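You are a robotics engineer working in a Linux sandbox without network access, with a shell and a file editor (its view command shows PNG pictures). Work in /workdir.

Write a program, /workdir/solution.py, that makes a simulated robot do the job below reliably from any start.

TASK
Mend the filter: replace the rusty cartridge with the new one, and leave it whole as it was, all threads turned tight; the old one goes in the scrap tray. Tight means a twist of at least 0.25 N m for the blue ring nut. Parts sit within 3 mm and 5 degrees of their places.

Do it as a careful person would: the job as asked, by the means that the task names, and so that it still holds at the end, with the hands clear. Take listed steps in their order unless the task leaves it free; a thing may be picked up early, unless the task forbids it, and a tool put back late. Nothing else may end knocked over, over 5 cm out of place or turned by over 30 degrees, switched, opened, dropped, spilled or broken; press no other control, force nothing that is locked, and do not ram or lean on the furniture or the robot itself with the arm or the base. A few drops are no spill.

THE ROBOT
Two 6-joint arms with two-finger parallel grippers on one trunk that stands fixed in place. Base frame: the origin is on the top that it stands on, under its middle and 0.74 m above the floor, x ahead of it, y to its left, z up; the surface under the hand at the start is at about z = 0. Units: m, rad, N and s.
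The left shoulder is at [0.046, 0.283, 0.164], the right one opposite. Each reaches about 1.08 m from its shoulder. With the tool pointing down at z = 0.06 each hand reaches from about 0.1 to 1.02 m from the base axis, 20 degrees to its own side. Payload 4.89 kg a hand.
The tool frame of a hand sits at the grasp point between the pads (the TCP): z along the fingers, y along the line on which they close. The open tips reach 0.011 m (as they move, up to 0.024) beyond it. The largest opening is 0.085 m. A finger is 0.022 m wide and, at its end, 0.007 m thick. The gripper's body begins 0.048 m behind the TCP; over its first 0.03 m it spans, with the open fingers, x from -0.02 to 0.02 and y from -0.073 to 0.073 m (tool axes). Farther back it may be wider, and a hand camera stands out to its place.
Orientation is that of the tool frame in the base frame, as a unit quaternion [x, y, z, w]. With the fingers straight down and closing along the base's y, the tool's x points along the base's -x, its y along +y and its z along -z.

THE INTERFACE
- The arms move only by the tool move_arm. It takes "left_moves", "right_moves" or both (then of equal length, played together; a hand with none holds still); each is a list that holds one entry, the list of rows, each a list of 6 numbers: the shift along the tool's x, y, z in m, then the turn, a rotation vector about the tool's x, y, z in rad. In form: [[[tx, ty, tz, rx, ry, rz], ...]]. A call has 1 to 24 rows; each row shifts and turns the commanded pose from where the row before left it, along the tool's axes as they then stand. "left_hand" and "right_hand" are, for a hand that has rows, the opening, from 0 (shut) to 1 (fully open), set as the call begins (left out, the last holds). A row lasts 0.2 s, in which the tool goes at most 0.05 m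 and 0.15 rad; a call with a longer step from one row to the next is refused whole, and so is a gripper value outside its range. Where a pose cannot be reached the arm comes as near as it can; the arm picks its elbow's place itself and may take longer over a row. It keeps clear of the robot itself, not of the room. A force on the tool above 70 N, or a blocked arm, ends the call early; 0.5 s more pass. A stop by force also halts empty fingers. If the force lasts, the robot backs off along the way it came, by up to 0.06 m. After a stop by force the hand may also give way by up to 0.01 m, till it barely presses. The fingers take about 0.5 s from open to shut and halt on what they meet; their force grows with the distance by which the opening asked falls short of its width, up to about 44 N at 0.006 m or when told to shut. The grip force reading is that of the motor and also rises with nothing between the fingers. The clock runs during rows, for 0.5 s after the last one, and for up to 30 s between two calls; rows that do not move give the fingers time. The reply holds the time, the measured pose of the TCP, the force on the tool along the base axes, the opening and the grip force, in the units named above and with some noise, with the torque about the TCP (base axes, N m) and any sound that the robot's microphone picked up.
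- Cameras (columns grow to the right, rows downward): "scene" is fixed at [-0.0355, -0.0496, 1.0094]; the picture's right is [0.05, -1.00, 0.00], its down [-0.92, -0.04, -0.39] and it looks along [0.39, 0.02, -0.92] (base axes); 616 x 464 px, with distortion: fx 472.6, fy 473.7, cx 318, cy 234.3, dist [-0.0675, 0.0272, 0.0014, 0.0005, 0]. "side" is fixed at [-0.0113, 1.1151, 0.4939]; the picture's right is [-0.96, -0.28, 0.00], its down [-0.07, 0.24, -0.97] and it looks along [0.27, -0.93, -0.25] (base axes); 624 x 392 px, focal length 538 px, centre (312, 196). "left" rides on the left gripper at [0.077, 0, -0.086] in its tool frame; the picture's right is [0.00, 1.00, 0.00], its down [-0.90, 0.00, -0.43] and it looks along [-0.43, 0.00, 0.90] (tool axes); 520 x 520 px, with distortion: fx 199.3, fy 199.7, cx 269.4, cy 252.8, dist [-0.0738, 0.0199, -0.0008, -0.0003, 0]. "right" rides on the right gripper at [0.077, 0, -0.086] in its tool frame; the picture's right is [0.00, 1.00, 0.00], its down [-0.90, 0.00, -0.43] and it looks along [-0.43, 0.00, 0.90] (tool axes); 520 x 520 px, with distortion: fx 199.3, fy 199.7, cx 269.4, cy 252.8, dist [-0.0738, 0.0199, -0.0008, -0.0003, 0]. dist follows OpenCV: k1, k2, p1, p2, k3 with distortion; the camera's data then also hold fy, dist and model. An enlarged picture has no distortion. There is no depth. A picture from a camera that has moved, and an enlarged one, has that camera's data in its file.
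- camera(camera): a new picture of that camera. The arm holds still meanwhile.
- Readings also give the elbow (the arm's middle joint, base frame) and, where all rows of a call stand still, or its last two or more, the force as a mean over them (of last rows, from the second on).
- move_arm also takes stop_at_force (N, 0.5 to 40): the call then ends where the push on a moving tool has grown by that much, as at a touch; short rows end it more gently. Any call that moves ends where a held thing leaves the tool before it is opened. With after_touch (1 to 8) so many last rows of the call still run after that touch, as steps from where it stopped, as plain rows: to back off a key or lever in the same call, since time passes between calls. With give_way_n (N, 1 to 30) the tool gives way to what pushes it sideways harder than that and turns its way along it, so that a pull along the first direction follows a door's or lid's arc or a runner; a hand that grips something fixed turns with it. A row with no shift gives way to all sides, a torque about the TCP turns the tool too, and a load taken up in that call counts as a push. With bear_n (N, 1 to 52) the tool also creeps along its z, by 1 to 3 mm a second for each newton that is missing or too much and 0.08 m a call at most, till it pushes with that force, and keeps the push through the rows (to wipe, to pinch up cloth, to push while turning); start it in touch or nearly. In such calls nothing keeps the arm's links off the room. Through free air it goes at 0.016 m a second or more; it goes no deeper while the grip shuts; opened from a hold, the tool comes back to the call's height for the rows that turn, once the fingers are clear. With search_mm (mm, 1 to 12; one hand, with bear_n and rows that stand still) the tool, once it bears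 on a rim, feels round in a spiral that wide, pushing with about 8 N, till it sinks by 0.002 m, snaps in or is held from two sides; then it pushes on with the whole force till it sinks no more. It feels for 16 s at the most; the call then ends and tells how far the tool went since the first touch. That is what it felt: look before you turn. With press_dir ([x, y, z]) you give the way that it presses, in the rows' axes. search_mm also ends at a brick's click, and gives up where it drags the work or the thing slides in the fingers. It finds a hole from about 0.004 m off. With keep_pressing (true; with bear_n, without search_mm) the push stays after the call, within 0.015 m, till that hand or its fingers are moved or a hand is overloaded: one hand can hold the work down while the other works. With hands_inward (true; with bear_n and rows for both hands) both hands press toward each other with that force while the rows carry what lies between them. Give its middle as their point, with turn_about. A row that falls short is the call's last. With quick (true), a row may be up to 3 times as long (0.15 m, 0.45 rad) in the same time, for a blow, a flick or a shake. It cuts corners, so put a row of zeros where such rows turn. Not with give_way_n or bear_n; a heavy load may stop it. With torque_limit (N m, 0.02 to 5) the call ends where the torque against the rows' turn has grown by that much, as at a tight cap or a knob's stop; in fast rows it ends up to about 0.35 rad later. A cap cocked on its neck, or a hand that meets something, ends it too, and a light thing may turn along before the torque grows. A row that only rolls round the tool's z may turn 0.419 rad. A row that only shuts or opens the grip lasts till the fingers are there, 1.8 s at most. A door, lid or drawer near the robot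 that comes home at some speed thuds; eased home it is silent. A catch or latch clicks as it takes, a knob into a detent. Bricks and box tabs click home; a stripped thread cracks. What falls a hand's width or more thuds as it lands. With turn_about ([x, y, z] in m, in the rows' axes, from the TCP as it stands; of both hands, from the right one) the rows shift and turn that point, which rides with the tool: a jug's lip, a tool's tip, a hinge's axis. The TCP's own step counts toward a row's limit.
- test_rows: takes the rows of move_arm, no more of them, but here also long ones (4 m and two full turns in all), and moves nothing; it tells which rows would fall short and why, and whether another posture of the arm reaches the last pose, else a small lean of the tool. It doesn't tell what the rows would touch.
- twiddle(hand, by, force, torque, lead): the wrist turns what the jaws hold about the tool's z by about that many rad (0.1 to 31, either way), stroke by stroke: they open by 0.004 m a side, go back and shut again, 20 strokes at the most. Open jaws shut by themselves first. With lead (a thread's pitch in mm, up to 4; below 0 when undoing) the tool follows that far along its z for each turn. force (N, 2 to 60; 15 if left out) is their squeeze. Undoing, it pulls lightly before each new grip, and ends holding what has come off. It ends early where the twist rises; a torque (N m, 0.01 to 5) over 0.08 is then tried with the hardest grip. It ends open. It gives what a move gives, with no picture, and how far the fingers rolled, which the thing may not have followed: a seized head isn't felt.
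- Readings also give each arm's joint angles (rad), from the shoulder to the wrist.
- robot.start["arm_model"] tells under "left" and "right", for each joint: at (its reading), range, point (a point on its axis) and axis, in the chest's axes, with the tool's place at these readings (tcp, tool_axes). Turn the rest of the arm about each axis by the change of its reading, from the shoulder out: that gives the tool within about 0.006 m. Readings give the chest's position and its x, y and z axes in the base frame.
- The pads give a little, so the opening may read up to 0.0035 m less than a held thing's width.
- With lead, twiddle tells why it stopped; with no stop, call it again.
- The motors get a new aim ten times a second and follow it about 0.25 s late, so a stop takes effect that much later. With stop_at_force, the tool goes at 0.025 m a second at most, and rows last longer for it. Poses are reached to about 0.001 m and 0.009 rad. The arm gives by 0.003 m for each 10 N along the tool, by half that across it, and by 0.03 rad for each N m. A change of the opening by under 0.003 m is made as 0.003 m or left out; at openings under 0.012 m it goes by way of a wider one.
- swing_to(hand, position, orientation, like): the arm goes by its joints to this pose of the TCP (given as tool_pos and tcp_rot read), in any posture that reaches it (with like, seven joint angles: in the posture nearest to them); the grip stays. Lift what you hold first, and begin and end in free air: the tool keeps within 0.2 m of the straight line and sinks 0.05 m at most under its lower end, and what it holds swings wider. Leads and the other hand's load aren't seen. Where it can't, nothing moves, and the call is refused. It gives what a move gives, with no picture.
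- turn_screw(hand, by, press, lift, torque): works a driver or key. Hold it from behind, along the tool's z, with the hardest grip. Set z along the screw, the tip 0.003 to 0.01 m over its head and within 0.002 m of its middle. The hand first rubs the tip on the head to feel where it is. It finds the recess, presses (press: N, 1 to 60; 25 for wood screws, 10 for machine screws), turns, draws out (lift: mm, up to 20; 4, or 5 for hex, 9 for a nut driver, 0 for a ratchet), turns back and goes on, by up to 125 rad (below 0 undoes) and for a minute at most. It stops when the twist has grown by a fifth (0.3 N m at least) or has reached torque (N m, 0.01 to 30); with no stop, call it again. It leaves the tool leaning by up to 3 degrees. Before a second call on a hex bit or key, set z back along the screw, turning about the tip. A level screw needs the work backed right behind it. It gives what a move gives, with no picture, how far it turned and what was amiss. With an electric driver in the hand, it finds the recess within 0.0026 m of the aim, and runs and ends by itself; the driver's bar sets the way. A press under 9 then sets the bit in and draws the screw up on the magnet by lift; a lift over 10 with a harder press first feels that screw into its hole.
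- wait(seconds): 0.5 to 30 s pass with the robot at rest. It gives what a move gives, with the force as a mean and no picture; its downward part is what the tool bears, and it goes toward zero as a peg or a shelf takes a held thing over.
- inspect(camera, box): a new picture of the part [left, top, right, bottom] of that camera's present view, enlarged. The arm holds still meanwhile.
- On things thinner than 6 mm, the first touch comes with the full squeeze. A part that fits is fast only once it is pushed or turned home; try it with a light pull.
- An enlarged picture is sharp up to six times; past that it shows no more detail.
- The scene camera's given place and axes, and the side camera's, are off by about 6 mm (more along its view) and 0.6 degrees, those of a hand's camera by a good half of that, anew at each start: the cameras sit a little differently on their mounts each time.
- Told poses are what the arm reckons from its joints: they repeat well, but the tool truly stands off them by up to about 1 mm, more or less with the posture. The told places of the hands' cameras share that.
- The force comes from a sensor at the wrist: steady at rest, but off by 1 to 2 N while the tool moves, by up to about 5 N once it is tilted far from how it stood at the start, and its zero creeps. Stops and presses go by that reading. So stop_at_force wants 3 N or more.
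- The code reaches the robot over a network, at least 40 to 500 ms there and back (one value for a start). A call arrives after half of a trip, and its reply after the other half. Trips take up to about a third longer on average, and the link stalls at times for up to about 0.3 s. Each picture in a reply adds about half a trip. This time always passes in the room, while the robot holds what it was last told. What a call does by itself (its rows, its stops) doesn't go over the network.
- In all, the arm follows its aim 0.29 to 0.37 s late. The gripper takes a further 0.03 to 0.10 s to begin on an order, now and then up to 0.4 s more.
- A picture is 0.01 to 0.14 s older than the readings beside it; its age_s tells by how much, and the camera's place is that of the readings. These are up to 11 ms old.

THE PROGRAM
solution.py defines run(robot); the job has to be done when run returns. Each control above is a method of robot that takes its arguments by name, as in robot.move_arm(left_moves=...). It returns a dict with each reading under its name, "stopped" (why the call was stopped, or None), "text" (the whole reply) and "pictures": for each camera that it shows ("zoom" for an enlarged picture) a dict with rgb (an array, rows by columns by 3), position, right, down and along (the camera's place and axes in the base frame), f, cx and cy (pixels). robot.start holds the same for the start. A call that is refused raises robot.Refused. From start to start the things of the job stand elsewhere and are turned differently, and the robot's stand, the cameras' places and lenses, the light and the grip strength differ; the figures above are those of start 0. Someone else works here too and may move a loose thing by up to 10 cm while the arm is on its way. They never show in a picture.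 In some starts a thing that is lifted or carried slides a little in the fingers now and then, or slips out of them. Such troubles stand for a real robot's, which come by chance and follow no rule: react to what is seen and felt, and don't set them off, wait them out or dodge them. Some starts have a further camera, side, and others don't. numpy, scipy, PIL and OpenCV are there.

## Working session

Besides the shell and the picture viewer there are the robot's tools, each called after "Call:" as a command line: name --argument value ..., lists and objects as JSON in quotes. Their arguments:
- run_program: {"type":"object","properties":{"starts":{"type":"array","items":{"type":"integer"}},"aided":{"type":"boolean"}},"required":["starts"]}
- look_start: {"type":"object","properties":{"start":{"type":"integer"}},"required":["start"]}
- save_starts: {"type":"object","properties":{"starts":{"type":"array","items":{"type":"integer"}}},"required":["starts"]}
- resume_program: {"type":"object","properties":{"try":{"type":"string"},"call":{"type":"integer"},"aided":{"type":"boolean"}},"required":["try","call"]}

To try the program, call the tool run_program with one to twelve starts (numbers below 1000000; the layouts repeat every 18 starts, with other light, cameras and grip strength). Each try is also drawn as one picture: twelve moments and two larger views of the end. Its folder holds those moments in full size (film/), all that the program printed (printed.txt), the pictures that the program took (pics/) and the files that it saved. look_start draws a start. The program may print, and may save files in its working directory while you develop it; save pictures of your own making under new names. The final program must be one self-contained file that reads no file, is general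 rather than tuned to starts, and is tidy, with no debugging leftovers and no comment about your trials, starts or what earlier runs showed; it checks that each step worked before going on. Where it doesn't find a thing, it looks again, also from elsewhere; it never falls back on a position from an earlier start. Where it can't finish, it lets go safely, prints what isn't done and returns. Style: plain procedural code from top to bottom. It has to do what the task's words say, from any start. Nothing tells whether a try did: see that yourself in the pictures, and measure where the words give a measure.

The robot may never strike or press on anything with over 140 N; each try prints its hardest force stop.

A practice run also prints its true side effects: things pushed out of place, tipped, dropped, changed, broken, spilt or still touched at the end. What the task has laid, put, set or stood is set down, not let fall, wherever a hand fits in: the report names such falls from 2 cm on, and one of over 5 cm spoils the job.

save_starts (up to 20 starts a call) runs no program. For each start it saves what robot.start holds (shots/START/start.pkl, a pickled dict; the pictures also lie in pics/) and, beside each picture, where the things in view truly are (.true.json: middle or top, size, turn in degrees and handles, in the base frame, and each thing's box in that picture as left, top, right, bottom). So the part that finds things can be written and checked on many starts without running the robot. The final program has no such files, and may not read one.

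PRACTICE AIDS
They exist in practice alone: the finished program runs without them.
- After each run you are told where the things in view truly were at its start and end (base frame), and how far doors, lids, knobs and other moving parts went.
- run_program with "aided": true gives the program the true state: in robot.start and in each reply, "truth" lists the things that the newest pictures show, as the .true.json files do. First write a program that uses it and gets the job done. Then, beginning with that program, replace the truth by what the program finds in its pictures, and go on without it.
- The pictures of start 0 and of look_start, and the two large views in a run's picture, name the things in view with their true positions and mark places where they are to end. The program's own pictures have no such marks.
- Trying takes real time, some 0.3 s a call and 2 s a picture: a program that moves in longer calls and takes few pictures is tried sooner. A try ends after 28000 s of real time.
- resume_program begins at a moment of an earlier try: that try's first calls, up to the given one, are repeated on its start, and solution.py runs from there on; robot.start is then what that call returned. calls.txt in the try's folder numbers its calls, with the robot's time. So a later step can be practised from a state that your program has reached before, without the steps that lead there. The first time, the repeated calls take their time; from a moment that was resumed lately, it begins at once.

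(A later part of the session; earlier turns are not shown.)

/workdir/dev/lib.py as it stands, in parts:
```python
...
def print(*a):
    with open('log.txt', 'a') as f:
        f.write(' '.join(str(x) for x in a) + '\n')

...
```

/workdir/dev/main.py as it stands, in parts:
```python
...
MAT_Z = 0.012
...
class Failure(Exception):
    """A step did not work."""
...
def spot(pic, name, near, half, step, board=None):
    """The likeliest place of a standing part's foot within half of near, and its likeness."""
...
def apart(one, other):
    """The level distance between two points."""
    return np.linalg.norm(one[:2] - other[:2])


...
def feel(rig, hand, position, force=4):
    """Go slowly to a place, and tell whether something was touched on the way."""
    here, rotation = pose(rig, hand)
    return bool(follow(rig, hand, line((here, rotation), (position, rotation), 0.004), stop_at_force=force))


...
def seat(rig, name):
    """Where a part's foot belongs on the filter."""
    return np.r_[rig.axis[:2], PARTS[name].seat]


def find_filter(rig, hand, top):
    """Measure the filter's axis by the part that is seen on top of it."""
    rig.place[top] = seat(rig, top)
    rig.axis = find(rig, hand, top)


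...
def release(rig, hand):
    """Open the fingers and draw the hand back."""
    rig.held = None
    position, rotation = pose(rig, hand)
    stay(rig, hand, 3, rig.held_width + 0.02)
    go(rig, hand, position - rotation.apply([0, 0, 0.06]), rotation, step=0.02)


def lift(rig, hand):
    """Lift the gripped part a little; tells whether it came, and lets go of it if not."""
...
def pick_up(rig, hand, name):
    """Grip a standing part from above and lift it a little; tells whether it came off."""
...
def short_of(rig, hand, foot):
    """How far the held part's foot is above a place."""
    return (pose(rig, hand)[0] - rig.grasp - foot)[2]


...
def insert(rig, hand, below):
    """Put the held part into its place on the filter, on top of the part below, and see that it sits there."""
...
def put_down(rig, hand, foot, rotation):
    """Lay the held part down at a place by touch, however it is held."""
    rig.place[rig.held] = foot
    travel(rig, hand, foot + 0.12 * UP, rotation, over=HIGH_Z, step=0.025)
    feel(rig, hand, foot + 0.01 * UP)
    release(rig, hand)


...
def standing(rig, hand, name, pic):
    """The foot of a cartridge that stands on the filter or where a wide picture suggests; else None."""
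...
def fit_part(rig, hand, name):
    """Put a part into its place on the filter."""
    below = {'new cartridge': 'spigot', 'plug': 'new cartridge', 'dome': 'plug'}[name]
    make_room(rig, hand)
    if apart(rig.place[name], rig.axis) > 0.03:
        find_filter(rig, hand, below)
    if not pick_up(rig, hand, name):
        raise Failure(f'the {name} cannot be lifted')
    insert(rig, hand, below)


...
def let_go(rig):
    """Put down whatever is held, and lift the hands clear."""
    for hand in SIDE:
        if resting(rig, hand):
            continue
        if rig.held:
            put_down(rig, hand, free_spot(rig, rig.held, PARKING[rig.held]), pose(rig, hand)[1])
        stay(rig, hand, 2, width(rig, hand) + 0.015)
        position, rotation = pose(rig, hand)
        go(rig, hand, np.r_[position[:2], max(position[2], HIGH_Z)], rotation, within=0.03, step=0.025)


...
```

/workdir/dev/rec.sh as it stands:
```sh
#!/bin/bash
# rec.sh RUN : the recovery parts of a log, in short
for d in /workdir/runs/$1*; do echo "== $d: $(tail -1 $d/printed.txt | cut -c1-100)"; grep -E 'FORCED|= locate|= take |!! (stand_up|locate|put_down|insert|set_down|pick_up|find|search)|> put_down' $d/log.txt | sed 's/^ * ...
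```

```bash
cd /workdir; sed -n 360,765p dev/main.py
```

```text
        options[f'{hand}_hand'] = min(1.0, opening / FULL_OPENING)
    for first in range(0, len(rows), 24):
        rig.last = rig.robot.move_arm(**{f'{hand}_moves': [rows[first:first + 24]]}, **options)
        if rig.held and width(rig, hand) < rig.held_width - 0.003:
            name, rig.held = rig.held, None
            rig.place[name] = np.r_[pose(rig, hand)[0][:2], MAT_Z]
            raise Failure(f'the {name} slipped out of the fingers')
        if rig.last['stopped']:
            return rig.last['stopped']
    return None


def stay(rig, hand, rows, opening=None, **options):
    """Keep the pose for some rows, while the fingers move or the tool presses."""
    follow(rig, hand, [pose(rig, hand)] * rows, opening, **options)


def go(rig, hand, position, rotation=DOWN, within=0.004, step=0.045, opening=None):
    """Go straight through free air to a pose, and correct until the hand is that near to it."""
    for _ in range(4):
        stopped = follow(rig, hand, line(pose(rig, hand), (position, rotation), step), opening)
        if stopped:
            raise Failure(f'the {hand} hand was stopped: {stopped}')
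        miss = np.linalg.norm(pose(rig, hand)[0] - position)
        if miss < within:
            return
    if miss > 0.005:
        raise Failure(f'the {hand} hand cannot reach {np.round(position, 3)}')


def travel(rig, hand, position, rotation=DOWN, over=TRAVEL_Z, step=0.045, **options):
    """Rise to at least the height over, cross, and sink to a pose."""
    here, turned = pose(rig, hand)
    if apart(here, position) > 0.015 or (turned.inv() * rotation).magnitude() > 0.1:
        height = max(here[2], position[2], over)
        if height > here[2] + 0.005:
            go(rig, hand, np.r_[here[:2], height], turned, 0.03, step)
        if (turned.inv() * rotation).magnitude() > 1.7:
            unwind(rig, hand)
        if height > position[2] + 0.005:
            go(rig, hand, np.r_[position[:2], height], rotation, 0.03, step)
    go(rig, hand, position, rotation, step=step, **options)


def yaw_of(rig, hand):
    """The hand's turn about the vertical, counted the way that the wrist has gone."""
    closing = pose(rig, hand)[1].apply([0, 1, 0])
    return within_roll(rig, hand, np.arctan2(-closing[0], closing[1]), np.pi)


def within_roll(rig, hand, yaw, limit):
    """A yaw, or the nearest one to it, that lies within limit of the middle of the wrist's range."""
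    middle = -SIDE[hand] * rig.last[f'{hand}_joint angles'][0]
    return middle + np.clip((yaw - middle + np.pi) % (2 * np.pi) - np.pi, -limit, limit)


def unwind(rig, hand):
    """Turn the hand back to pointing straight down, the way that it came."""
    position, yaw = pose(rig, hand)[0], yaw_of(rig, hand)
    for share in (0.5, 0.0):
        go(rig, hand, position, facing(share * yaw), 0.01)


def feel(rig, hand, position, force=4):
    """Go slowly to a place, and tell whether something was touched on the way."""
    here, rotation = pose(rig, hand)
    return bool(follow(rig, hand, line((here, rotation), (position, rotation), 0.004), stop_at_force=force))


def resting(rig, hand):
    """Whether the hand is at its place beside the board."""
    return np.linalg.norm(pose(rig, hand)[0] - REST[hand]) < 0.03


def make_room(rig, working=None):
    """Take the hands, but for the working one, to their places beside the board."""
    for hand in SIDE:
        if hand != working and not resting(rig, hand):
            travel(rig, hand, REST[hand], within=0.02)


# Looking

def look(rig, hand, point, radius):
    """An enlarged picture of the surroundings of a point, from the hand's camera."""
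    start = rig.robot.start
    first = remounted(start['pictures'][hand], rig.mount[hand])
    position, rotation = pose(rig, hand)
    back = Rotation.from_quat(start[f'{hand}_tcp_rot']) * rotation.inv()
    point = back.apply(point - position) + start[f'{hand}_tool_pos']
    middle = project(first, point)
    half = radius * first['f'] / ((point - first['position']) @ first['along'])
    box = np.clip(np.r_[middle - half, middle + half], 0, np.tile(first['rgb'].shape[1::-1], 2))
    reply = rig.robot.inspect(camera=hand, box=[int(edge) for edge in box])
    return remounted(reply['pictures']['zoom'], rig.mount[hand])


def picture(rig, camera):
    """A wide picture from where the camera is."""
    return remounted(rig.robot.camera(camera=camera)['pictures'][camera], rig.mount[camera])


def overview(rig, camera, position=OVERVIEW):
    """A wide picture with no other hand in the way; a hand's camera is first taken to a position."""
    make_room(rig, camera)
    if camera in SIDE:
        travel(rig, camera, position, within=0.1, opening=FULL_OPENING)
    return picture(rig, camera)


def lookouts(hand, near):
    """Cameras and positions from which to look for a thing that was last near a point."""
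    return (hand, np.r_[near[0] + 0.04, near[1], 0.30]), (hand, OVERVIEW), ('scene', None)


def sight(rig, pic, name):
    """Note where on the board a wide picture shows a standing part; tells whether it does."""
    level = np.r_[rig.board.mean(axis=0), rig.place[name][2]]
    foot, score = spot(pic, name, level, 0.4, 0.002, rig.board)
    if score > 0.45:
        rig.place[name] = foot
    return score > 0.45


def search(rig, hand, name):
    """Look over the board for a standing part, from one place after another."""
    for camera, position in lookouts(hand, rig.place[name]):
        if sight(rig, overview(rig, camera, position), name):
            return
    raise Failure(f'the {name} was not found')


def measure(rig, hand, name, near, free=2):
    """The foot of a part that stands within about 3 cm of near, or None if it is not there; and the picture."""
    part = PARTS[name]
    pic = look(rig, hand, near + part.band[1] * UP, part.radius + 0.035)
    foot, score = spot(pic, name, near, 0.03, 0.001)
    foot, share = fit_outline(pic, name, foot, free)
    return (foot if score > 0.4 and share > 0.55 else None), pic


def find(rig, hand, name):
    """Bring the hand over a standing part, and give the part's foot as measured from there."""
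    for _ in range(ATTEMPTS):
        near = rig.place[name]
        travel(rig, hand, near + (PARTS[name].height + 0.05) * UP)
        foot, _ = measure(rig, hand, name, near)
        if foot is None:
            search(rig, hand, name)
            continue
        rig.place[name] = foot
        if apart(foot, near) < 0.008:
            return foot
    raise Failure(f'the {name} could not be measured')


def seat(rig, name):
    """Where a part's foot belongs on the filter."""
    return np.r_[rig.axis[:2], PARTS[name].seat]


def find_filter(rig, hand, top):
    """Measure the filter's axis by the part that is seen on top of it."""
    rig.place[top] = seat(rig, top)
    rig.axis = find(rig, hand, top)


def survey(rig):
    """Find the board and the things on it, with one camera after another."""
    for camera in ('scene', 'right', 'left'):
        pic = overview(rig, camera)
        rig.board = find_board(pic)
        rig.place = {'nut': PARTS['nut'].seat * UP, 'new cartridge': MAT_Z * UP, 'tray': MAT_Z * UP}
        if rig.board is not None and all(sight(rig, pic, name) for name in list(rig.place)):
            rig.axis = rig.place.pop('nut')
            return
    raise Failure('the filter, the new cartridge and the tray were not all found')


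def calibrate(rig, hand):
    """Correct the hand camera's mount by looking at the plug from several sides."""
    make_room(rig, hand)
    rig.mount[hand] = np.zeros(6)
    find_filter(rig, hand, 'plug')
    foot, views = seat(rig, 'plug'), []
    for yaw, lead, height in ((0, CAMERA_REACH, 0.20), (-90, 0, 0.185), (0, 0, 0.185), (90, 0, 0.185), (0, 0, 0.24)):
        rotation = facing(np.radians(yaw))
        travel(rig, hand, np.r_[foot[:2], height] - rotation.apply([lead, 0, 0]), rotation, over=0.0)
        stay(rig, hand, 1)
        seen, pic = measure(rig, hand, 'plug', foot, free=3)
        if seen is None:
            raise Failure('the plug was not seen')
        views.append((pic, seen))
        foot = np.r_[views[0][1][:2], foot[2]]
    rig.mount[hand], rig.axis, misfit = camera_mount(views, 'plug', foot)
    if misfit > 4:
        raise Failure(f'the views of the {hand} camera do not agree')


# Handling parts

def room(rig, name, points):
    """How far points are from the filter and from all things but the one named."""
    things = [(foot, PARTS[other].radius) for other, foot in rig.place.items() if other != name]
    return np.min([np.linalg.norm(points[..., :2] - foot[:2], axis=-1) - radius
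                   for foot, radius in things + [(rig.axis, FILTER_RADIUS)]], axis=0)


def free_spot(rig, name, wish):
    """The place on the board nearest to a wish, given from the filter's axis, where the hand has room."""
    ticks = np.arange(-0.15, 0.151, 0.005)
    shifts = np.stack(np.meshgrid(ticks, ticks), -1).reshape(-1, 2)
    spots = rig.axis[:2] + wish + shifts
    lack = np.maximum(0.06 - board_margin(rig.board, spots), 0) + np.maximum(0.085 - room(rig, name, spots), 0)
    return np.r_[spots[np.argmin(np.linalg.norm(shifts, axis=1) + 20 * lack)], MAT_Z]


def grip(rig, hand, name, across):
    """Shut the fingers on a part that is so wide, firmly but short of the hardest grip."""
    stay(rig, hand, 4, across - 0.006)
    if abs(width(rig, hand) - across) > 0.003:
        raise Failure(f'the {name} was not gripped')
    rig.held, rig.held_width = name, across


def release(rig, hand):
    """Open the fingers and draw the hand back."""
    rig.held = None
    position, rotation = pose(rig, hand)
    stay(rig, hand, 3, rig.held_width + 0.02)
    go(rig, hand, position - rotation.apply([0, 0, 0.06]), rotation, step=0.02)


def lift(rig, hand):
    """Lift the gripped part a little; tells whether it came, and lets go of it if not."""
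    position = pose(rig, hand)[0]
    stuck = feel(rig, hand, position + 0.015 * UP, 6)
    if stuck:
        feel(rig, hand, position)
        release(rig, hand)
    return not stuck


def pick_up(rig, hand, name):
    """Grip a standing part from above and lift it a little; tells whether it came off."""
    part = PARTS[name]
    foot = find(rig, hand, name)
    go(rig, hand, foot + (part.height + 0.035) * UP, within=0.001, opening=part.width + 0.025)
    if feel(rig, hand, foot + part.grip * UP, 6):
        raise Failure(f'the fingers met something beside the {name}')
    if np.linalg.norm(pose(rig, hand)[0] - foot - part.grip * UP) > 0.001:
        go(rig, hand, foot + part.grip * UP, within=0.001)
    grip(rig, hand, name, part.width)
    position, rotation = pose(rig, hand)
    rig.grasp = DOWN.apply(rotation.inv().apply(position - foot) * (1, 0, 1))
    return lift(rig, hand)


def carry(rig, hand, foot, clearance):
    """Carry the held part to that height over a place, clear of whatever stands near the way."""
    way = np.linspace(pose(rig, hand)[0][:2], foot[:2], 30)
    tops = [place[2] + PARTS[name].height + 0.025 for name, place in rig.place.items()
            if name != rig.held and np.linalg.norm(way - place[:2], axis=1).min() < PARTS[name].radius + 0.06]
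    height = max(tops + [foot[2] + clearance]) + rig.grasp[2]
    travel(rig, hand, foot + clearance * UP + rig.grasp, over=height, step=0.025, within=0.0008)


def short_of(rig, hand, foot):
    """How far the held part's foot is above a place."""
    return (pose(rig, hand)[0] - rig.grasp - foot)[2]


def lower(rig, hand, foot):
    """Lower the held part toward a place until it touches."""
    if not feel(rig, hand, pose(rig, hand)[0] - (short_of(rig, hand, foot) + 0.008) * UP):
        raise Failure(f'there is nothing under the {rig.held}')


def set_down(rig, hand, foot, clearance):
    """Stand the held part at a place and see that it stands there."""
    name = rig.held
    carry(rig, hand, foot, clearance)
    lower(rig, hand, foot)
    if short_of(rig, hand, foot) > 0.02:
        raise Failure(f'something is in the way of the {name}')
    rig.place[name] = foot
    release(rig, hand)
    find(rig, hand, name)


def insert(rig, hand, below):
    """Put the held part into its place on the filter, on top of the part below, and see that it sits there."""
    name = rig.held
    foot = seat(rig, name)
    carry(rig, hand, foot, PARTS[below].seat + PARTS[below].height - foot[2] + 0.025)
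    for _ in range(3):
        lower(rig, hand, foot)
        if short_of(rig, hand, foot) > 0.002:
            stay(rig, hand, 4, bear_n=8, search_mm=4)
        if -0.005 < short_of(rig, hand, foot) <= 0.002:
            break
    else:
        raise Failure(f'the {name} does not go into its place')
    rig.place[name] = foot
    release(rig, hand)
    if apart(find(rig, hand, name), foot) > 0.0035:
        raise Failure(f'the {name} does not sit in its place')


def put_down(rig, hand, foot, rotation):
    """Lay the held part down at a place by touch, however it is held."""
    rig.place[rig.held] = foot
    travel(rig, hand, foot + 0.12 * UP, rotation, over=HIGH_Z, step=0.025)
    feel(rig, hand, foot + 0.01 * UP)
    release(rig, hand)


def in_tray(rig, point):
    """Whether a cartridge's middle at that point is down in the tray."""
    return apart(point, rig.place['tray']) < 0.05 and point[2] < 0.056


# Parts that have fallen

def roomiest(rig, name, point, ways):
    """The one of some directions in which there is most room beside a point."""
    return max(ways, key=lambda way: room(rig, name, point + 0.03 * way))


def nearer_hand(rig, hand, point):
    """That hand, or the other one if a point lies far on the other's side; the second is taken away."""
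    if SIDE[hand] * point[1] < -0.12:
        hand = 'left' if hand == 'right' else 'right'
    make_room(rig, hand)
    return hand


def standing(rig, hand, name, pic):
    """The foot of a cartridge that stands on the filter or where a wide picture suggests; else None."""
    guess, score = spot(pic, name, np.r_[rig.board.mean(axis=0), MAT_Z], 0.4, 0.002, rig.board)
    for near, within in ([(guess, 0.02)] if score > 0.45 else []) + [(seat(rig, name), 0.004)]:
        viewer = nearer_hand(rig, hand, near)
        travel(rig, viewer, np.r_[near[:2], TRAVEL_Z], within=0.05)
        foot, _ = measure(rig, viewer, name, near)
        if foot is not None and apart(foot, near) < within:
            return foot
    return None


def locate(rig, hand, name):
    """The foot and the axis of a part that stands or lies anywhere on the board."""
    core, level = SHAPES[name].core, np.r_[rig.board.mean(axis=0), MAT_Z + 0.015]
    for camera, position in lookouts(hand, rig.place[name]):
        pic = overview(rig, camera, position)
        foot = standing(rig, hand, name, pic) if name.endswith('cartridge') else None
        if foot is not None:
            return foot, UP
        seen = patch(pic, rig.board, name, core, level, 0.4, 0.002)
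        if seen is not None:
            near = seen.mean(axis=0)
            return look_round(rig, nearer_hand(rig, hand, near), name, near)
    raise Failure(f'the {name} was not found')


def look_round(rig, hand, name, near):
    """The foot and the axis of a part that is near a point, from three views."""
    views = []
    for shift in ((0.0, -0.07), (-0.06, 0.0), (0.0, 0.07)):
        travel(rig, hand, np.r_[near[:2] + shift + (CAMERA_REACH, 0), HIGH_Z], over=HIGH_Z, within=0.1)
        pic = look(rig, hand, near, 0.12)
        seen = patch(pic, rig.board, name, SHAPES[name].core, near, 0.12, 0.001)
        if seen is not None:
            views.append((pic, seen))
    if len(views) < 2:
        raise Failure(f'the {name} could not be measured')
    foot, axis = fit_patches(views, name, near)
    rise = np.mean(PARTS[name].band)
    middle = foot + rise * axis
    on_top = middle[2] > 0.085
    if name == 'plug':
        axis = UP if on_top or axis[2] > UPRIGHT else axis
    elif abs(axis[2]) > UPRIGHT:
        axis = UP
    elif on_top:
        axis = axis * np.sign(axis[2])
    elif name == 'dome':
        return lying_dome(rig, pic, middle, axis)
    else:
        axis = roomiest(rig, name, middle, (axis, -axis))
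    return middle - rise * axis, axis


def lying_dome(rig, pic, middle, axis):
    """The foot and the axis of the dome that lies in the nut, which has that middle and axis.

    The dome's top rests on the mat. It is the end that stands out farther, or that the nut leans toward.
    """
    level = np.r_[axis[:2], 0] / np.linalg.norm(axis[:2])
    seen = patch(pic, rig.board, 'clear plastic', 0.008, middle, 0.11, 0.001)
    if seen is None or np.ptp(seen @ level) < 0.07:
        raise Failure('the dome is not in the ring nut')
    reach = (seen - middle) @ level
    if reach.max() + reach.min() < 0.06 * axis[2]:
        level, reach = -level, -reach
    top = np.r_[middle[:2], MAT_Z + 0.021] + reach.max() * level
    axis = np.cos(0.15) * level - np.sin(0.15) * UP
```

```bash
cd /workdir; dev/rec.sh 026 150 | awk '/^==/{p=($0 ~ /start(47|53|54)/)} p'
```

```text
== /workdir/runs/026_start47: Not done: fit the dome; screw the ring nut tight
FORCED DROP dome False 0.008
!! set_down ('the dome slipped out of the fingers')
= locate right dome -> ([0.302 0.003 0.111], [0.624 -0.215 0.750])
= take right dome [0.345 -0.011 0.163] 0.040 [0.624 -0.215 0.750] 0.000 -> True
> put_down right [0.435 -0.125 0.012] R[0.0 41.4 -80.2]
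= locate right dome -> ([0.433 -0.117 0.007], [up])
FORCED DROP new True 0.077
!! insert ('the new slipped out of the fingers')
= locate left new -> ([0.229 0.086 0.057], [-0.352 0.252 -0.901])
= take left new [0.213 0.098 0.016] 0.028 [-0.352 0.252 -0.901] -0.349 -> True
> put_down left [0.419 0.245 0.012] R[-0.0 70.0 80.2]
= locate left new -> ([0.417 0.233 0.012], [up])
FORCED DROP dome True 0.005
!! insert ('the dome slipped out of the fingers')
!! locate ('the dome is not in the ring nut')
!! locate ('the dome is not in the ring nut')
!! locate ('the dome is not in the ring nut')
!! locate ('the dome is not in the ring nut')
== /workdir/runs/026_start53: Not done: fit the dome; screw the ring nut tight
FORCED SLIDE dome False
FORCED SLIDE rusty False
FORCED WRONG PLACE new
FORCED SLIDE new True
!! insert ('the new does not go into its place')
> put_down left [0.298 0.155 0.012] R[-0.5 -1.1 0.9]
= locate left new -> ([0.305 0.153 0.012], [up])
FORCED WRONG PLACE dome
!! insert ('there is nothing under the dome')
> put_down right [0.428 -0.113 0.012] R[-0.2 -0.3 0.7]
!! locate ('the dome is not in the ring nut')
!! locate ('the dome is not in the ring nut')
!! locate ('the dome is not in the ring nut')
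!! locate ('the dome is not in the ring nut')
== /workdir/runs/026_start54: Not done: fit the new cartridge; fit the plug; fit the dome; screw the ring nut tight
FORCED DROP dome False 0.007
!! set_down ('the dome slipped out of the fingers')
= locate right dome -> ([0.250 0.005 0.105], [0.398 -0.353 0.846])
= take right dome [0.278 -0.019 0.164] 0.040 [0.398 -0.353 0.846] 0.000 -> True
> put_down right [0.400 -0.154 0.012] R[0.0 32.2 -80.2]
= locate right dome -> ([0.400 -0.149 0.008], [up])
FORCED WRONG PLACE dome
FORCED SLIDE plug False
FORCED SLIDE rusty False
FORCED DROP new True 0.035
!! insert ('the new slipped out of the fingers')
!! locate ('the new could not be measured')
!! locate ('the new could not be measured')
!! locate ('the new could not be measured')
!! locate ('the new could not be measured')
```

```bash
cd /workdir; L=runs/026_start53/log.txt; n=$(grep -n 'fit_part right dome' $L | head -1 | cut -d: -f1); sed -n "$n,\$p" $L | sed 's/^ *//; s/ cartridge//g' | cut -c1-260 | head -90
```

```text
> fit_part right dome
> find right plug
#250 t504 r 2 [0.2993 0.0062 0.1862] R[0.1 0.0 -0.2] F [-1.3 -0.6 0.6] Tz 0.01 w 0.0341 gf 0.1  
#251 inspect {'camera': 'right', 'box': [208, 195, 328, 315]} new [0.299, 0.005, 0.086] 0; red [0.299, 0.005, 0.124] 0; clear [0.431, -0.113, 0.058] 0; blue [0.431, -0.114, 0.023] 0; rusty [0.314, -0.221, 0.049] 0; brass [0.3, 0.005, 0.042] 0; water [0.35, 0.0
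= spot plug [0.2990 0.0054 0.1120] 0.0300 0.0010 -> ([0.2970 0.0064 0.1120], 1.0000)
= fit_outline plug [0.2970 0.0064 0.1120] 2 -> ([0.2985 0.0063 0.1120], 1.0000)
= find right plug -> [0.2985 0.0063 0.1120]
FORCED WRONG PLACE dome
= free_spot None [0.1319 -0.1189] -> [0.4403 0.0024 0.0120]
> pick_up right dome
> find right dome
#252 t506 r 5 [0.4408 0.0020 0.1905] R[-0.1 -0.2 0.3] F [-1.8 0.3 0.0] Tz -0.01 w 0.0341 gf 0.0  
#253 t507 r 2 [0.4397 0.0027 0.1530] R[0.1 0.3 -0.2] F [-1.4 0.0 1.0] Tz 0.01 w 0.0341 gf 0.0  
#254 inspect {'camera': 'right', 'box': [209, 174, 329, 293]} new [0.299, 0.005, 0.086] 0; red [0.299, 0.005, 0.124] 0; clear [0.431, -0.113, 0.058] 0; blue [0.431, -0.114, 0.023] 0; rusty [0.314, -0.221, 0.049] 0; water [0.35, 0.005, 0.011] 0; brass [0.3, 0.0
= spot dome [0.4403 0.0024 0.0120] 0.0300 0.0010 -> ([0.3613 -0.0766 0.0120], 0.0000)
= fit_outline dome [0.3613 -0.0766 0.0120] 2 -> ([0.3613 -0.0766 0.0120], 0.0000)
> search right dome
#255 t510 r 5 [0.4394 0.0026 0.2997] R[0.1 0.2 -0.2] F [-1.4 0.7 0.5] Tz -0.02 w 0.0341 gf 0.1  
#256 t511 r 2 [0.4806 0.0024 0.3001] R[-0.1 -0.2 -0.1] F [-1.3 -0.3 0.0] Tz 0.0 w 0.0852 gf 0.1 {'right_hand': 1.0} 
#257 camera {'camera': 'right'} new [0.299, 0.005, 0.086] 0; red [0.299, 0.005, 0.124] 0; clear [0.431, -0.113, 0.058] 0; blue [0.431, -0.114, 0.023] 0; rusty [0.314, -0.221, 0.049] 0; water [0.35, 0.005, 0.011] 0; brass [0.3, 0.005, 0.042] 0; scrap [0.305, -0
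= spot dome [0.3500 0.0120 0.0120] 0.4000 0.0020 -> ([0.4290 -0.1110 0.0120], 0.9792)
#258 t513 r 4 [0.4284 -0.1105 0.2997] R[0.2 0.1 -0.2] F [0.0 0.8 0.6] Tz 0.0 w 0.0852 gf 0.1  
#259 t515 r 5 [0.4294 -0.1110 0.1528] R[-0.2 -0.1 0.3] F [-1.1 -0.1 0.3] Tz 0.03 w 0.0852 gf 0.0  
#260 inspect {'camera': 'right', 'box': [210, 172, 330, 292]} new [0.299, 0.005, 0.086] 0; red [0.299, 0.005, 0.124] 0; clear [0.431, -0.113, 0.058] 0; blue [0.431, -0.114, 0.023] 0; rusty [0.314, -0.221, 0.049] 0; water [0.35, 0.005, 0.011] 0; brass [0.3, 0.0
= spot dome [0.4290 -0.1110 0.0120] 0.0300 0.0010 -> ([0.4300 -0.1130 0.0120], 0.9362)
= fit_outline dome [0.4300 -0.1130 0.0120] 2 -> ([0.4304 -0.1127 0.0120], 0.9727)
= find right dome -> [0.4304 -0.1127 0.0120]
#261 t516 r 2 [0.4310 -0.1134 0.1387] R[0.1 0.3 -0.1] F [-0.4 0.1 0.5] Tz 0.03 w 0.0653 gf 0.2 {'right_hand': 0.765} 
#262 t518 r 2 [0.4302 -0.1122 0.1377] R[-0.1 -0.1 0.5] F [-0.5 0.0 0.8] Tz 0.0 w 0.0653 gf 0.1 {'right_hand': 0.765} 
#263 t522 r 17 [0.4304 -0.1126 0.0758] R[-0.1 -0.1 0.5] F [-0.6 0.0 0.4] Tz 0.02 w 0.0653 gf 0.0 {'stop_at_force': 6} 
#264 t524 r 4 [0.4303 -0.1126 0.0760] R[-0.1 -0.1 0.5] F [-0.6 -0.8 1.0] Tz 0.01 w 0.04 gf 17.4 {'right_hand': 0.4} 
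#265 t526 r 5 [0.4296 -0.1129 0.0902] R[-0.1 -0.1 0.5] F [-1.0 -0.1 -0.7] Tz -0.02 w 0.04 gf 16.8 {'stop_at_force': 6} 
= pick_up right dome -> True
> insert right plug
#266 t528 r 7 [0.4299 -0.1128 0.2251] R[-0.1 -0.1 0.5] F [-0.6 0.1 -0.1] Tz -0.01 w 0.04 gf 17.7  
#267 t530 r 9 [0.2989 0.0076 0.2247] R[0.1 0.0 -0.1] F [-0.5 -0.1 -0.4] Tz -0.01 w 0.04 gf 17.3  
#268 t532 r 2 [0.2983 0.0062 0.2255] R[0.1 0.0 -0.1] F [-0.9 -0.3 -0.6] Tz -0.01 w 0.04 gf 17.9  
= short_of right [0.2985 0.0063 0.0560] -> 0.1055
#269 t537 r 24 [0.2987 0.0060 0.1312] R[0.1 -0.1 -0.1] F [-0.3 0.3 -0.2] Tz 0.01 w 0.04 gf 16.8 {'stop_at_force': 4} 
#270 t539 r 6 [0.2985 0.0058 0.1255] R[0.0 0.0 -0.1] F [-1.1 0.5 -1.5] Tz -0.01 w 0.04 gf 17.3 {'stop_at_force': 4} ["stopped in row 4 (right hand): the force on the tool changed by as much as was asked; the commanded pose now lies on the row's line, as far al
truth new [0.299, 0.005, 0.086] 0; red [0.299, 0.005, 0.124] 0; clear [0.3, 0.005, 0.107] 0; blue [0.3, 0.005, 0.066] 0; rusty [0.314, -0.221, 0.049] 0; brass [0.3, 0.005, 0.042] 0; water [0.35, 0.005, 0.011] 0; scrap [0.305, -0.22, 0.027] 0
= short_of right [0.2985 0.0063 0.0560] -> 0.0055
#271 t557 r 4 [0.2972 0.0055 0.1085] R[-0.1 -0.5 0.7] F [-0.9 -0.2 1.1] Tz 0.0 w 0.04 gf 17.8 {'bear_n': 8, 'search_mm': 4} ['the right tool went since the first touch: [-0.0014, -0.0005, -0.0094]', 'stopped in row 4 (right hand): it sank and bears again, or i
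truth new [0.301, 0.004, 0.086] 0; red [0.301, 0.005, 0.124] 0; clear [0.301, 0.005, 0.1] 0; blue [0.301, 0.005, 0.066] 0; rusty [0.314, -0.221, 0.049] 0; brass [0.301, 0.005, 0.042] 0; water [0.35, 0.005, 0.011] 0; scrap [0.305, -0.22, 0.027] 0
= short_of right [0.2985 0.0063 0.0560] -> -0.0115
= short_of right [0.2985 0.0063 0.0560] -> -0.0115
#272 t558 r 2 [0.2975 0.0055 0.1121] R[-0.2 -0.3 0.7] F [-1.2 0.0 -1.1] Tz 0.0 w 0.04 gf 17.9 {'stop_at_force': 4} 
!! insert Failure('there is nothing under the dome')
!! fit_part Failure('there is nothing under the dome')
> let_go 
= free_spot dome (0.1300, -0.1200) -> [0.4285 -0.1137 0.0120]
> put_down right [0.4285 -0.1137 0.0120] R[-0.2 -0.3 0.7]
#273 t560 r 7 [0.2970 0.0050 0.2502] R[-0.2 -0.3 0.7] F [-0.6 0.6 -7.8] Tz 0.0 w 0.04 gf 16.9  
#274 t563 r 9 [0.4290 -0.1132 0.2496] R[-0.2 -0.3 0.7] F [-1.3 0.9 -7.5] Tz 0.0 w 0.04 gf 17.1  
#275 t565 r 6 [0.4288 -0.1138 0.1324] R[-0.1 -0.3 0.7] F [-1.0 1.1 -7.7] Tz 0.02 w 0.04 gf 17.6  
#276 t567 r 24 [0.4282 -0.1138 0.1161] R[-0.2 -0.2 0.6] F [-1.0 0.3 -6.5] Tz 0.01 w 0.04 gf 17.4 {'stop_at_force': 4} ["stopped in row 6 (right hand): the force on the tool changed by as much as was asked; the commanded pose now lies on the row's line, as far 
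truth new [0.432, -0.115, 0.086] 0; red [0.432, -0.115, 0.124] 0; clear [0.432, -0.114, 0.107] 0; blue [0.431, -0.115, 0.066] 0; rusty [0.314, -0.221, 0.049] 0; brass [0.431, -0.115, 0.042] 0; water [0.35, 0.005, 0.011] 0; scrap [0.305, -0.22, 0.027] 0
> release right
#277 t569 r 3 [0.4281 -0.1137 0.1161] R[-0.2 -0.2 0.6] F [-1.6 0.5 0.1] Tz 0.02 w 0.0601 gf 0.2 {'right_hand': 0.706} 
#278 t570 r 4 [0.4286 -0.1135 0.1757] R[-0.2 -0.2 0.6] F [-1.6 0.1 -0.2] Tz -0.01 w 0.0601 gf 0.0  
#279 t572 r 2 [0.4286 -0.1135 0.1756] R[-0.2 -0.2 0.6] F [-1.5 -0.4 0.0] Tz -0.01 w 0.0751 gf 0.1 {'right_hand': 0.884} 
#280 t573 r 4 [0.4281 -0.1137 0.2506] R[-0.2 -0.2 0.6] F [-1.3 -0.4 0.2] Tz -0.01 w 0.0751 gf 0.0  
> recover right dome
> locate right dome
#281 t575 r 3 [0.4280 -0.1137 0.2998] R[-0.2 -0.2 0.6] F [-1.4 -0.8 0.5] Tz 0.0 w 0.0751 gf 0.0  
#282 t576 r 2 [0.4685 -0.1136 0.2997] R[0.2 -0.3 0.1] F [-1.1 0.1 0.6] Tz 0.01 w 0.0852 gf 0.0 {'right_hand': 1.0} 
#283 camera {'camera': 'right'} new [0.431, -0.115, 0.086] 0; red [0.432, -0.115, 0.124] 0; clear [0.432, -0.115, 0.1] 0; blue [0.431, -0.115, 0.066] 0; rusty [0.314, -0.221, 0.049] 0; brass [0.431, -0.115, 0.042] 0; water [0.35, 0.005, 0.011] 0; scrap [0.305,
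#284 t578 r 3 [0.4957 -0.1796 0.2999] R[0.0 0.1 0.1] F [-0.7 0.2 0.0] Tz 0.01 w 0.0852 gf 0.0  
#285 t579 r 3 [0.4959 -0.1791 0.2503] R[-0.1 0.1 0.2] F [-1.1 0.3 0.0] Tz 0.01 w 0.0852 gf 0.1  
#286 inspect {'camera': 'right', 'box': [233, 68, 408, 244]} new [0.431, -0.115, 0.086] 0; red [0.432, -0.115, 0.124] 0; clear [0.432, -0.115, 0.1] 0; blue [0.431, -0.115, 0.066] 0; rusty [0.314, -0.221, 0.049] 0; brass [0.431, -0.115, 0.042] 0; scrap [0.305, 
#287 t581 r 4 [0.4367 -0.1082 0.2495] R[-0.1 0.1 -0.3] F [-1.5 0.4 0.1] Tz 0.01 w 0.0852 gf 0.0  
#288 inspect {'camera': 'right', 'box': [189, 118, 349, 278]} new [0.431, -0.115, 0.086] 0; red [0.432, -0.115, 0.124] 0; clear [0.432, -0.115, 0.1] 0; blue [0.431, -0.115, 0.066] 0; rusty [0.314, -0.221, 0.049] 0; brass [0.431, -0.115, 0.042] 0; water [0.35, 
#289 t583 r 4 [0.4959 -0.0395 0.2503] R[0.2 -0.0 0.1] F [-1.3 0.3 -0.3] Tz -0.01 w 0.0852 gf 0.1  
#290 inspect {'camera': 'right', 'box': [132, 67, 307, 243]} new [0.431, -0.115, 0.086] 0; red [0.432, -0.115, 0.124] 0; clear [0.432, -0.115, 0.1] 0; blue [0.431, -0.115, 0.066] 0; rusty [0.314, -0.221, 0.049] 0; brass [0.431, -0.115, 0.042] 0; water [0.35, 0
= fit_patches ((, ), (, ), (, )) dome [0.4190 -0.1092 0.0270] -> ([0.4387 -0.1143 0.0682], [-0.6034 0.0485 -0.7959])
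!! locate Failure('the dome is not in the ring nut')
!! recover Failure('the dome is not in the ring nut')
> let_go 
#291 t585 r 2 [0.4958 -0.0395 0.2502] R[0.2 -0.0 0.1] F [-1.3 0.0 -0.1] Tz 0.0 w 0.0852 gf 0.0 {'right_hand': 1.0} 
#292 t586 r 2 [0.4958 -0.0395 0.2502] R[0.2 -0.0 0.1] F [-1.4 0.3 -0.2] Tz 0.0 w 0.0852 gf 0.0  
> recover right dome
> locate right dome
#293 t588 r 3 [0.4954 -0.0396 0.3003] R[0.2 -0.0 0.1] F [-0.8 0.0 0.7] Tz 0.0 w 0.0852 gf 0.2  
#294 t589 r 3 [0.4683 -0.1134 0.2999] R[-0.1 -0.3 -0.2] F [-1.3 0.8 -0.3] Tz 0.0 w 0.0852 gf 0.1 {'right_hand': 1.0} 
#295 camera {'camera': 'right'} new [0.431, -0.115, 0.086] 0; red [0.432, -0.115, 0.124] 0; clear [0.432, -0.115, 0.1] 0; blue [0.431, -0.115, 0.066] 0; rusty [0.314, -0.221, 0.049] 0; brass [0.431, -0.115, 0.042] 0; water [0.35, 0.005, 0.011] 0; scrap [0.305,
#296 t591 r 3 [0.4958 -0.1794 0.3001] R[0.1 0.2 -0.2] F [-1.4 -0.1 0.3] Tz 0.0 w 0.0852 gf 0.0  
#297 t592 r 3 [0.4958 -0.1802 0.2501] R[0.0 0.2 0.3] F [-1.4 0.1 1.0] Tz 0.02 w 0.0852 gf 0.1  
#298 inspect {'camera': 'right', 'box': [233, 69, 408, 244]} new [0.431, -0.115, 0.086] 0; red [0.432, -0.115, 0.124] 0; clear [0.432, -0.115, 0.1] 0; blue [0.431, -0.115, 0.066] 0; rusty [0.314, -0.221, 0.049] 0; brass [0.431, -0.115, 0.042] 0; scrap [0.305, 
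#299 t595 r 4 [0.4353 -0.1091 0.2494] R[-0.2 -0.3 -0.2] F [-1.5 -0.2 0.5] Tz 0.01 w 0.0852 gf 0.0  
#300 inspect {'camera': 'right', 'box': [189, 117, 350, 278]} new [0.431, -0.115, 0.086] 0; red [0.432, -0.115, 0.124] 0; clear [0.432, -0.115, 0.1] 0; blue [0.431, -0.115, 0.066] 0; rusty [0.314, -0.221, 0.049] 0; brass [0.431, -0.115, 0.042] 0; water [0.35, 
```

```bash
cd /workdir; L=runs/026_start54/log.txt; n=$(grep -n 'FORCED DROP new' $L | head -1 | cut -d: -f1); sed -n "$n,\$p" $L | sed 's/^ *//; s/ cartridge//g' | sed -E 's/; (red|clear|blue|rusty|brass|water|scrap) \[[^;]*//g' | cut -c1-200 | head -40; grep -A12 'def insert' dev/main_v2.py
```

```text
FORCED DROP new True 0.035
#237 t473 l 3 [0.2478 0.0149 0.1534] R[0.0 0.2 0.3] F [0.1 -0.7 -0.2] Tz 0.01 w 0.0367 gf 0.1 {'left_hand': 0.424} 
#238 t475 l 3 [0.2479 0.0149 0.1533] R[0.3 -0.2 0.3] F [0.0 -0.7 -0.5] Tz 0.0 w 0.0221 gf 0.1 {'left_hand': 0.259} 
!! insert Failure('the new slipped out of the fingers')
!! fit_part Failure('the new slipped out of the fingers')
> let_go 
#239 t476 l 2 [0.2479 0.0149 0.1533] R[0.3 -0.2 0.3] F [0.2 -0.7 -0.7] Tz 0.0 w 0.0367 gf 0.1 {'left_hand': 0.436} ['heard: thud, thud']
#240 t478 l 5 [0.2475 0.0154 0.2501] R[0.3 -0.2 0.3] F [0.0 -0.7 -0.5] Tz -0.02 w 0.0367 gf 0.1  
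> recover left new
> locate left new
#241 t480 l 3 [0.2485 0.0153 0.3007] R[0.3 -0.2 0.3] F [0.0 -0.9 -1.0] Tz 0.0 w 0.0367 gf 0.2  
#242 t481 l 2 [0.2877 0.0153 0.2996] R[-0.1 0.3 -0.0] F [-0.6 -0.8 -0.3] Tz -0.03 w 0.0853 gf 0.0 {'left_hand': 1.0} 
#243 camera {'camera': 'left'} new [-0.146, 0.058, -0.707] 180
> standing left new
= spot new [0.3058 0.0156 0.0120] 0.4000 0.0020 -> ([0.2298 -0.0064 0.0120], 0.3026)
#244 t483 l 2 [0.2484 0.0050 0.2995] R[0.0 -0.3 -0.1] F [0.6 -0.7 -0.5] Tz 0.0 w 0.0853 gf 0.0  
#245 t485 l 4 [0.2472 0.0044 0.1895] R[0.2 -0.1 -0.0] F [0.1 -0.7 -0.4] Tz 0.0 w 0.0853 gf 0.0  
#246 inspect {'camera': 'left', 'box': [213, 204, 325, 315]} new [-0.146, 0.058, -0.707] 180
= spot new [0.2482 0.0050 0.0530] 0.0300 0.0010 -> ([0.2312 -0.0240 0.0530], 0.1529)
= fit_outline new [0.2312 -0.0240 0.0530] 2 -> ([0.2308 -0.0245 0.0530], 0.3766)
#247 t488 l 6 [0.2491 0.0061 0.3806] R[0.1 -0.1 -0.0] F [0.3 -0.5 -0.4] Tz -0.02 w 0.0853 gf 0.1  
#248 t490 l 5 [0.4195 -0.0003 0.3790] R[0.1 0.2 -0.1] F [-0.5 -0.7 -0.3] Tz 0.0 w 0.0853 gf 0.0 {'left_hand': 1.0} 
#249 camera {'camera': 'left'} new [-0.146, 0.058, -0.707] 180
> standing left new
= spot new [0.3058 0.0156 0.0120] 0.4000 0.0020 -> ([0.2498 -0.0304 0.0120], 0.3557)
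#250 t492 l 5 [0.2482 0.0049 0.3795] R[-0.3 -0.2 0.0] F [0.4 -0.8 -0.8] Tz -0.01 w 0.0853 gf 0.1  
#251 t495 l 6 [0.2475 0.0049 0.1898] R[-0.0 0.2 -0.1] F [-0.2 -0.6 -0.4] Tz 0.02 w 0.0853 gf 0.0  
#252 inspect {'camera': 'left', 'box': [213, 204, 324, 315]} new [-0.146, 0.058, -0.707] 180
= spot new [0.2482 0.0050 0.0530] 0.0300 0.0010 -> ([0.2302 0.0340 0.0530], 0.1563)
= fit_outline new [0.2302 0.0340 0.0530] 2 -> ([0.2310 0.0346 0.0530], 0.3506)
#253 t497 l 5 [0.2477 0.0046 0.3497] R[0.0 0.1 0.0] F [0.0 -0.8 -0.8] Tz -0.03 w 0.0853 gf 0.1  
#254 t500 l 11 [0.3781 0.4203 0.3502] R[-0.1 0.1 -0.1] F [0.0 -0.7 -0.7] Tz -0.01 w 0.0853 gf 0.1  
#255 camera {'camera': 'scene'} new [-0.146, 0.058, -0.707] 180
> standing left new
= spot new [0.3058 0.0156 0.0120] 0.4000 0.0020 -> ([0.2538 0.0476 0.0120], 0.3585)
#256 t504 l 11 [0.2500 0.0041 0.3489] R[0.3 -0.0 0.5] F [-0.1 -0.5 -0.9] Tz -0.01 w 0.0853 gf 0.1  
#257 t506 l 5 [0.2479 0.0044 0.1896] R[0.0 0.3 0.0] F [0.4 -0.9 0.4] Tz -0.01 w 0.0853 gf 0.0  
#258 inspect {'camera': 'left', 'box': [214, 204, 325, 315]} new [-0.146, 0.058, -0.707] 180
= spot new [0.2482 0.0050 0.0530] 0.0300 0.0010 -> ([0.2312 -0.0240 0.0530], 0.1646)
= fit_outline new [0.2312 -0.0240 0.0530] 2 -> ([0.2313 -0.0247 0.0530], 0.3896)
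def insert(rig, hand, below):
    """Put the held part into its place on the filter, on top of the part below, and see that it sits there."""
    name = rig.held
    foot = seat(rig, name)
    carry(rig, hand, foot, PARTS[below].seat + PARTS[below].height - foot[2] + 0.025)
    for _ in range(3):
        lower(rig, hand, foot)
        if short_of(rig, hand, foot) > 0.002:
            stay(rig, hand, 4, bear_n=8, search_mm=4)
        if short_of(rig, hand, foot) <= 0.002:
            break
    else:
        raise Failure(f'the {name} does not go into its place')
```

```bash
cd /workdir; cat > dev/ins2.py <<'E'
import glob,re,sys
from collections import defaultdict
res=defaultdict(list)
for f in sorted(glob.glob('/workdir/runs/0[12]*_start*/log.txt')):
    cur=None
    for l in open(f):
        s=l.strip()
        if s.startswith('> insert'):
            cur=[f.split('/')[-2], s.split()[-1], []]
            ind=len(l)-len(l.lstrip())
            res[cur[1]].append(cur)
        elif cur:
            if s.startswith('= short_of'):
                v=float(s.split('->')[1])*1000
                if not cur[2] or cur[2][-1]!=round(v,1): cur[2].append(round(v,1))
            elif 'search_mm' in s: cur[2].append('S')
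            elif s.startswith('FORCED'): cur[2].append(s.split()[1])
            elif s.startswith('> release') or s.startswith('!! insert'):
                cur[2].append('ok' if 'release' in s else 'FAIL'); cur=None
for k,v in res.items():
    print(k,len(v))
    plain=[c[2][-2] for c in v if len(c[2])==3 and c[2][-1]=='ok' and not isinstance(c[2][-2],str)]
    print(' plain',len(plain),sorted(plain))
    for c in v:
        if len(c[2])>3: print('  ',c[0],c[2][1:] if not isinstance(c[2][0],str) else c[2])
E
python dev/ins2.py
```

```text
0.0190 2
 plain 0 []
0.0070 2
 plain 0 []
0.0880 2
 plain 0 []
spigot 58
 plain 12 [-0.7, -0.5, -0.2, -0.2, -0.1, -0.1, 0.0, 0.0, 0.1, 0.1, 0.1, 0.4]
   022_start200 [15.0, 'S', 0.3, 'ok']
   022_start202 [15.6, 'S', 0.1, 'ok']
   022_start203 [15.4, 'S', -0.1, 'ok']
   022_start204 [16.4, 'S', -0.2, 'ok']
   022_start206 [15.5, 'S', -0.1, 'ok']
   024_start44 [15.6, 'S', -0.7, 'ok']
   024_start48 ['SLIDE', 43.8, 6.9, 'S', 6.8, 6.6, 'S', 4.2, 3.9, 'S', 2.8, 'FAIL']
   024_start50 [15.1, 'S', 0.0, 'ok']
   026_start43 ['SLIDE', 44.3, 23.4, 'S', 6.7, 6.6, 'S', 4.5, 4.0, 'S', 3.9, 'FAIL']
   026_start47 [15.6, 'S', 0.0, 'ok']
   026_start49 [15.0, 'S', -0.1, 'ok']
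   026_start52 [16.5, 'S', -0.3, 'ok']
   026_start53 ['SLIDE', 43.9, 23.6, 'S', 8.0, 7.8, 'S', 6.1, 5.6, 'S', 5.2, 'FAIL']
cartridge 42
 plain 19 [-0.4, -0.3, -0.3, -0.2, -0.2, -0.1, -0.1, -0.1, -0.1, -0.1, -0.1, -0.1, 0.0, -0.0, 0.0, 0.1, 0.1, 0.2, 0.2]
plug 38
 plain 10 [-3.2, -2.3, -2.3, -2.3, -2.0, -2.0, -2.0, -1.8, -1.8, -1.8]
   022_start200 [62.3, 'S', -2.6, 'ok']
   024_start44 [62.2, 'S', -1.5, 'ok']
   024_start48 ['SLIDE', 105.1, 69.1, 'S', 5.2, 4.8, 'S', 0.7, 'ok']
   026_start43 ['SLIDE', 105.0, 69.3, 'S', 3.9, 3.8, 'S', 3.4, 'S', 1.1, 'ok']
   026_start46 ['SLIDE', 104.7, 5.0, 'S', 3.3, 2.2, 'S', 2.5, 'S', 1.2, 'ok']
   026_start52 [62.9, 'S', 62.7, 'S', -1.8, 'ok']
   026_start53 [5.5, 'S', -11.5, 'FAIL']
   026_start55 [63.1, 'S', -2.2, 'ok']
```

```bash
cd /workdir; python - <<'E'
p='dev/main.py'
s=open(p).read()
def rep(a,b):
    global s
    assert s.count(a)==1,(s.count(a),a)
    s=s.replace(a,b)
rep("if -0.005 < short_of(rig, hand, foot) <= 0.002:","if short_of(rig, hand, foot) <= 0.002:")
rep('''    """The foot of a cartridge that stands on the filter or where a wide picture suggests; else None."""
    guess, score = spot(pic, name, np.r_[rig.board.mean(axis=0), MAT_Z], 0.4, 0.002, rig.board)
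    for near, within in ([(guess, 0.02)] if score > 0.45 else []) + [(seat(rig, name), 0.004)]:
''','''    """The foot of a part that sits on the filter, or of a cartridge that stands where a wide picture suggests."""
    guess, score = spot(pic, name, np.r_[rig.board.mean(axis=0), MAT_Z], 0.4, 0.002, rig.board)
    on_mat = [(guess, 0.02)] if score > 0.45 and name.endswith('cartridge') else []
    for near, within in on_mat + [(seat(rig, name), 0.004)]:
''')
rep("foot = standing(rig, hand, name, pic) if name.endswith('cartridge') else None","foot = standing(rig, hand, name, pic)")
rep('''    if apart(rig.place[name], rig.axis) > 0.03:
        find_filter(rig, hand, below)
    if not pick_up(rig, hand, name):
        raise Failure(f'the {name} cannot be lifted')
    insert(rig, hand, below)
''','''    beside = apart(rig.place[name], rig.axis) > 0.03
    if beside:
        find_filter(rig, hand, below)
    if pick_up(rig, hand, name):
        insert(rig, hand, below)
    elif beside:
        raise Failure(f'the {name} cannot be lifted')
''')
rep('''    """Put a part into its place on the filter."""''','''    """Put a part into its place on the filter, unless it is already fast there."""''')
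rep('''        if rig.held:
            put_down(''','''        if rig.held and lift(rig, hand):
            put_down(''')
rep('''    if stuck:
        feel(rig, hand, position)
        release(rig, hand)
''','''    if stuck:
        feel(rig, hand, position)
        rig.place[rig.held][:2] = position[:2]
        release(rig, hand)
''')
open(p,'w').write(s)
E
sed -n 290,362p dev/main.py
```

```text
        points, along = outline(pic['position'], name, foot)
        seen, edges, normals = trace(pic, image, points, along, reach)
        if len(seen) < 12:
            return foot, 0.0

        def misses(shift):
            return ((project(pic, seen + shift @ ways) - edges) * normals).sum(axis=1)

        best = least_squares(misses, np.zeros(free), loss='cauchy', f_scale=0.0004, x_scale='jac')
        foot = foot + best.x @ ways
    return foot, np.sum(np.abs(best.fun) < 0.0007) / len(points)


def camera_mount(views, name, foot):
    """The correction of a hand camera's mount under which its views agree on a part's place.

    Gives the correction, that place, and the misfit that is left, in units of the expected error.
    """
    rise = PARTS[name].band[1] * UP

    def misses(unknown):
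        mount, point = unknown[:6], np.r_[unknown[6:], foot[2]] + rise
        errors = [mount[:3] / 0.004, mount[3:] / 0.006]
        for pic, seen in views:
            moved = remounted(pic, mount)
            distance = np.linalg.norm(seen + rise - pic['position'])
            errors.append((project(moved, point) - project(pic, seen + rise)) * distance / pic['f'] / 0.0002)
            errors.append([(np.linalg.norm(point - moved['position']) - distance) / 0.002])
        return np.concatenate(errors)

    best = least_squares(misses, np.r_[np.zeros(6), foot[:2]], x_scale=1e-3)
    return best.x[:6], np.r_[best.x[6:], foot[2]], np.sqrt(np.mean(best.fun ** 2))


# Moves

def pose(rig, hand):
    """The TCP's position and rotation."""
    return np.array(rig.last[f'{hand}_tool_pos']), Rotation.from_quat(rig.last[f'{hand}_tcp_rot'])


def width(rig, hand):
    """The opening between the pads."""
    return rig.last[f'{hand}_gripper_width']


def apart(one, other):
    """The level distance between two points."""
    return np.linalg.norm(one[:2] - other[:2])


def facing(yaw, tilt=0.0):
    """The tool pointing down, tilted with its camera on top, and turned about the vertical."""
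    return Rotation.from_euler('yz', [tilt, yaw]) * DOWN


def line(start, end, step):
    """Poses along the straight way between two poses, the last one twice so that the arm catches up."""
    shift, turn = end[0] - start[0], (start[1].inv() * end[1]).as_rotvec()
    count = int(np.ceil(max(np.linalg.norm(shift) / step, np.linalg.norm(turn) / 0.14, 1)))
    shares = np.arange(1, count + 1) / count
    return [(start[0] + shift * s, start[1] * Rotation.from_rotvec(turn * s)) for s in shares] + [end]


def follow(rig, hand, poses, opening=None, **options):
    """Play poses, from where the hand is now; gives why it stopped early, or None."""
    poses = [pose(rig, hand)] + poses
    rows = [np.r_[r0.inv().apply(p1 - p0), (r0.inv() * r1).as_rotvec()].tolist()
            for (p0, r0), (p1, r1) in zip(poses, poses[1:])]
    if opening is not None:
        options[f'{hand}_hand'] = min(1.0, opening / FULL_OPENING)
    for first in range(0, len(rows), 24):
        rig.last = rig.robot.move_arm(**{f'{hand}_moves': [rows[first:first + 24]]}, **options)
```

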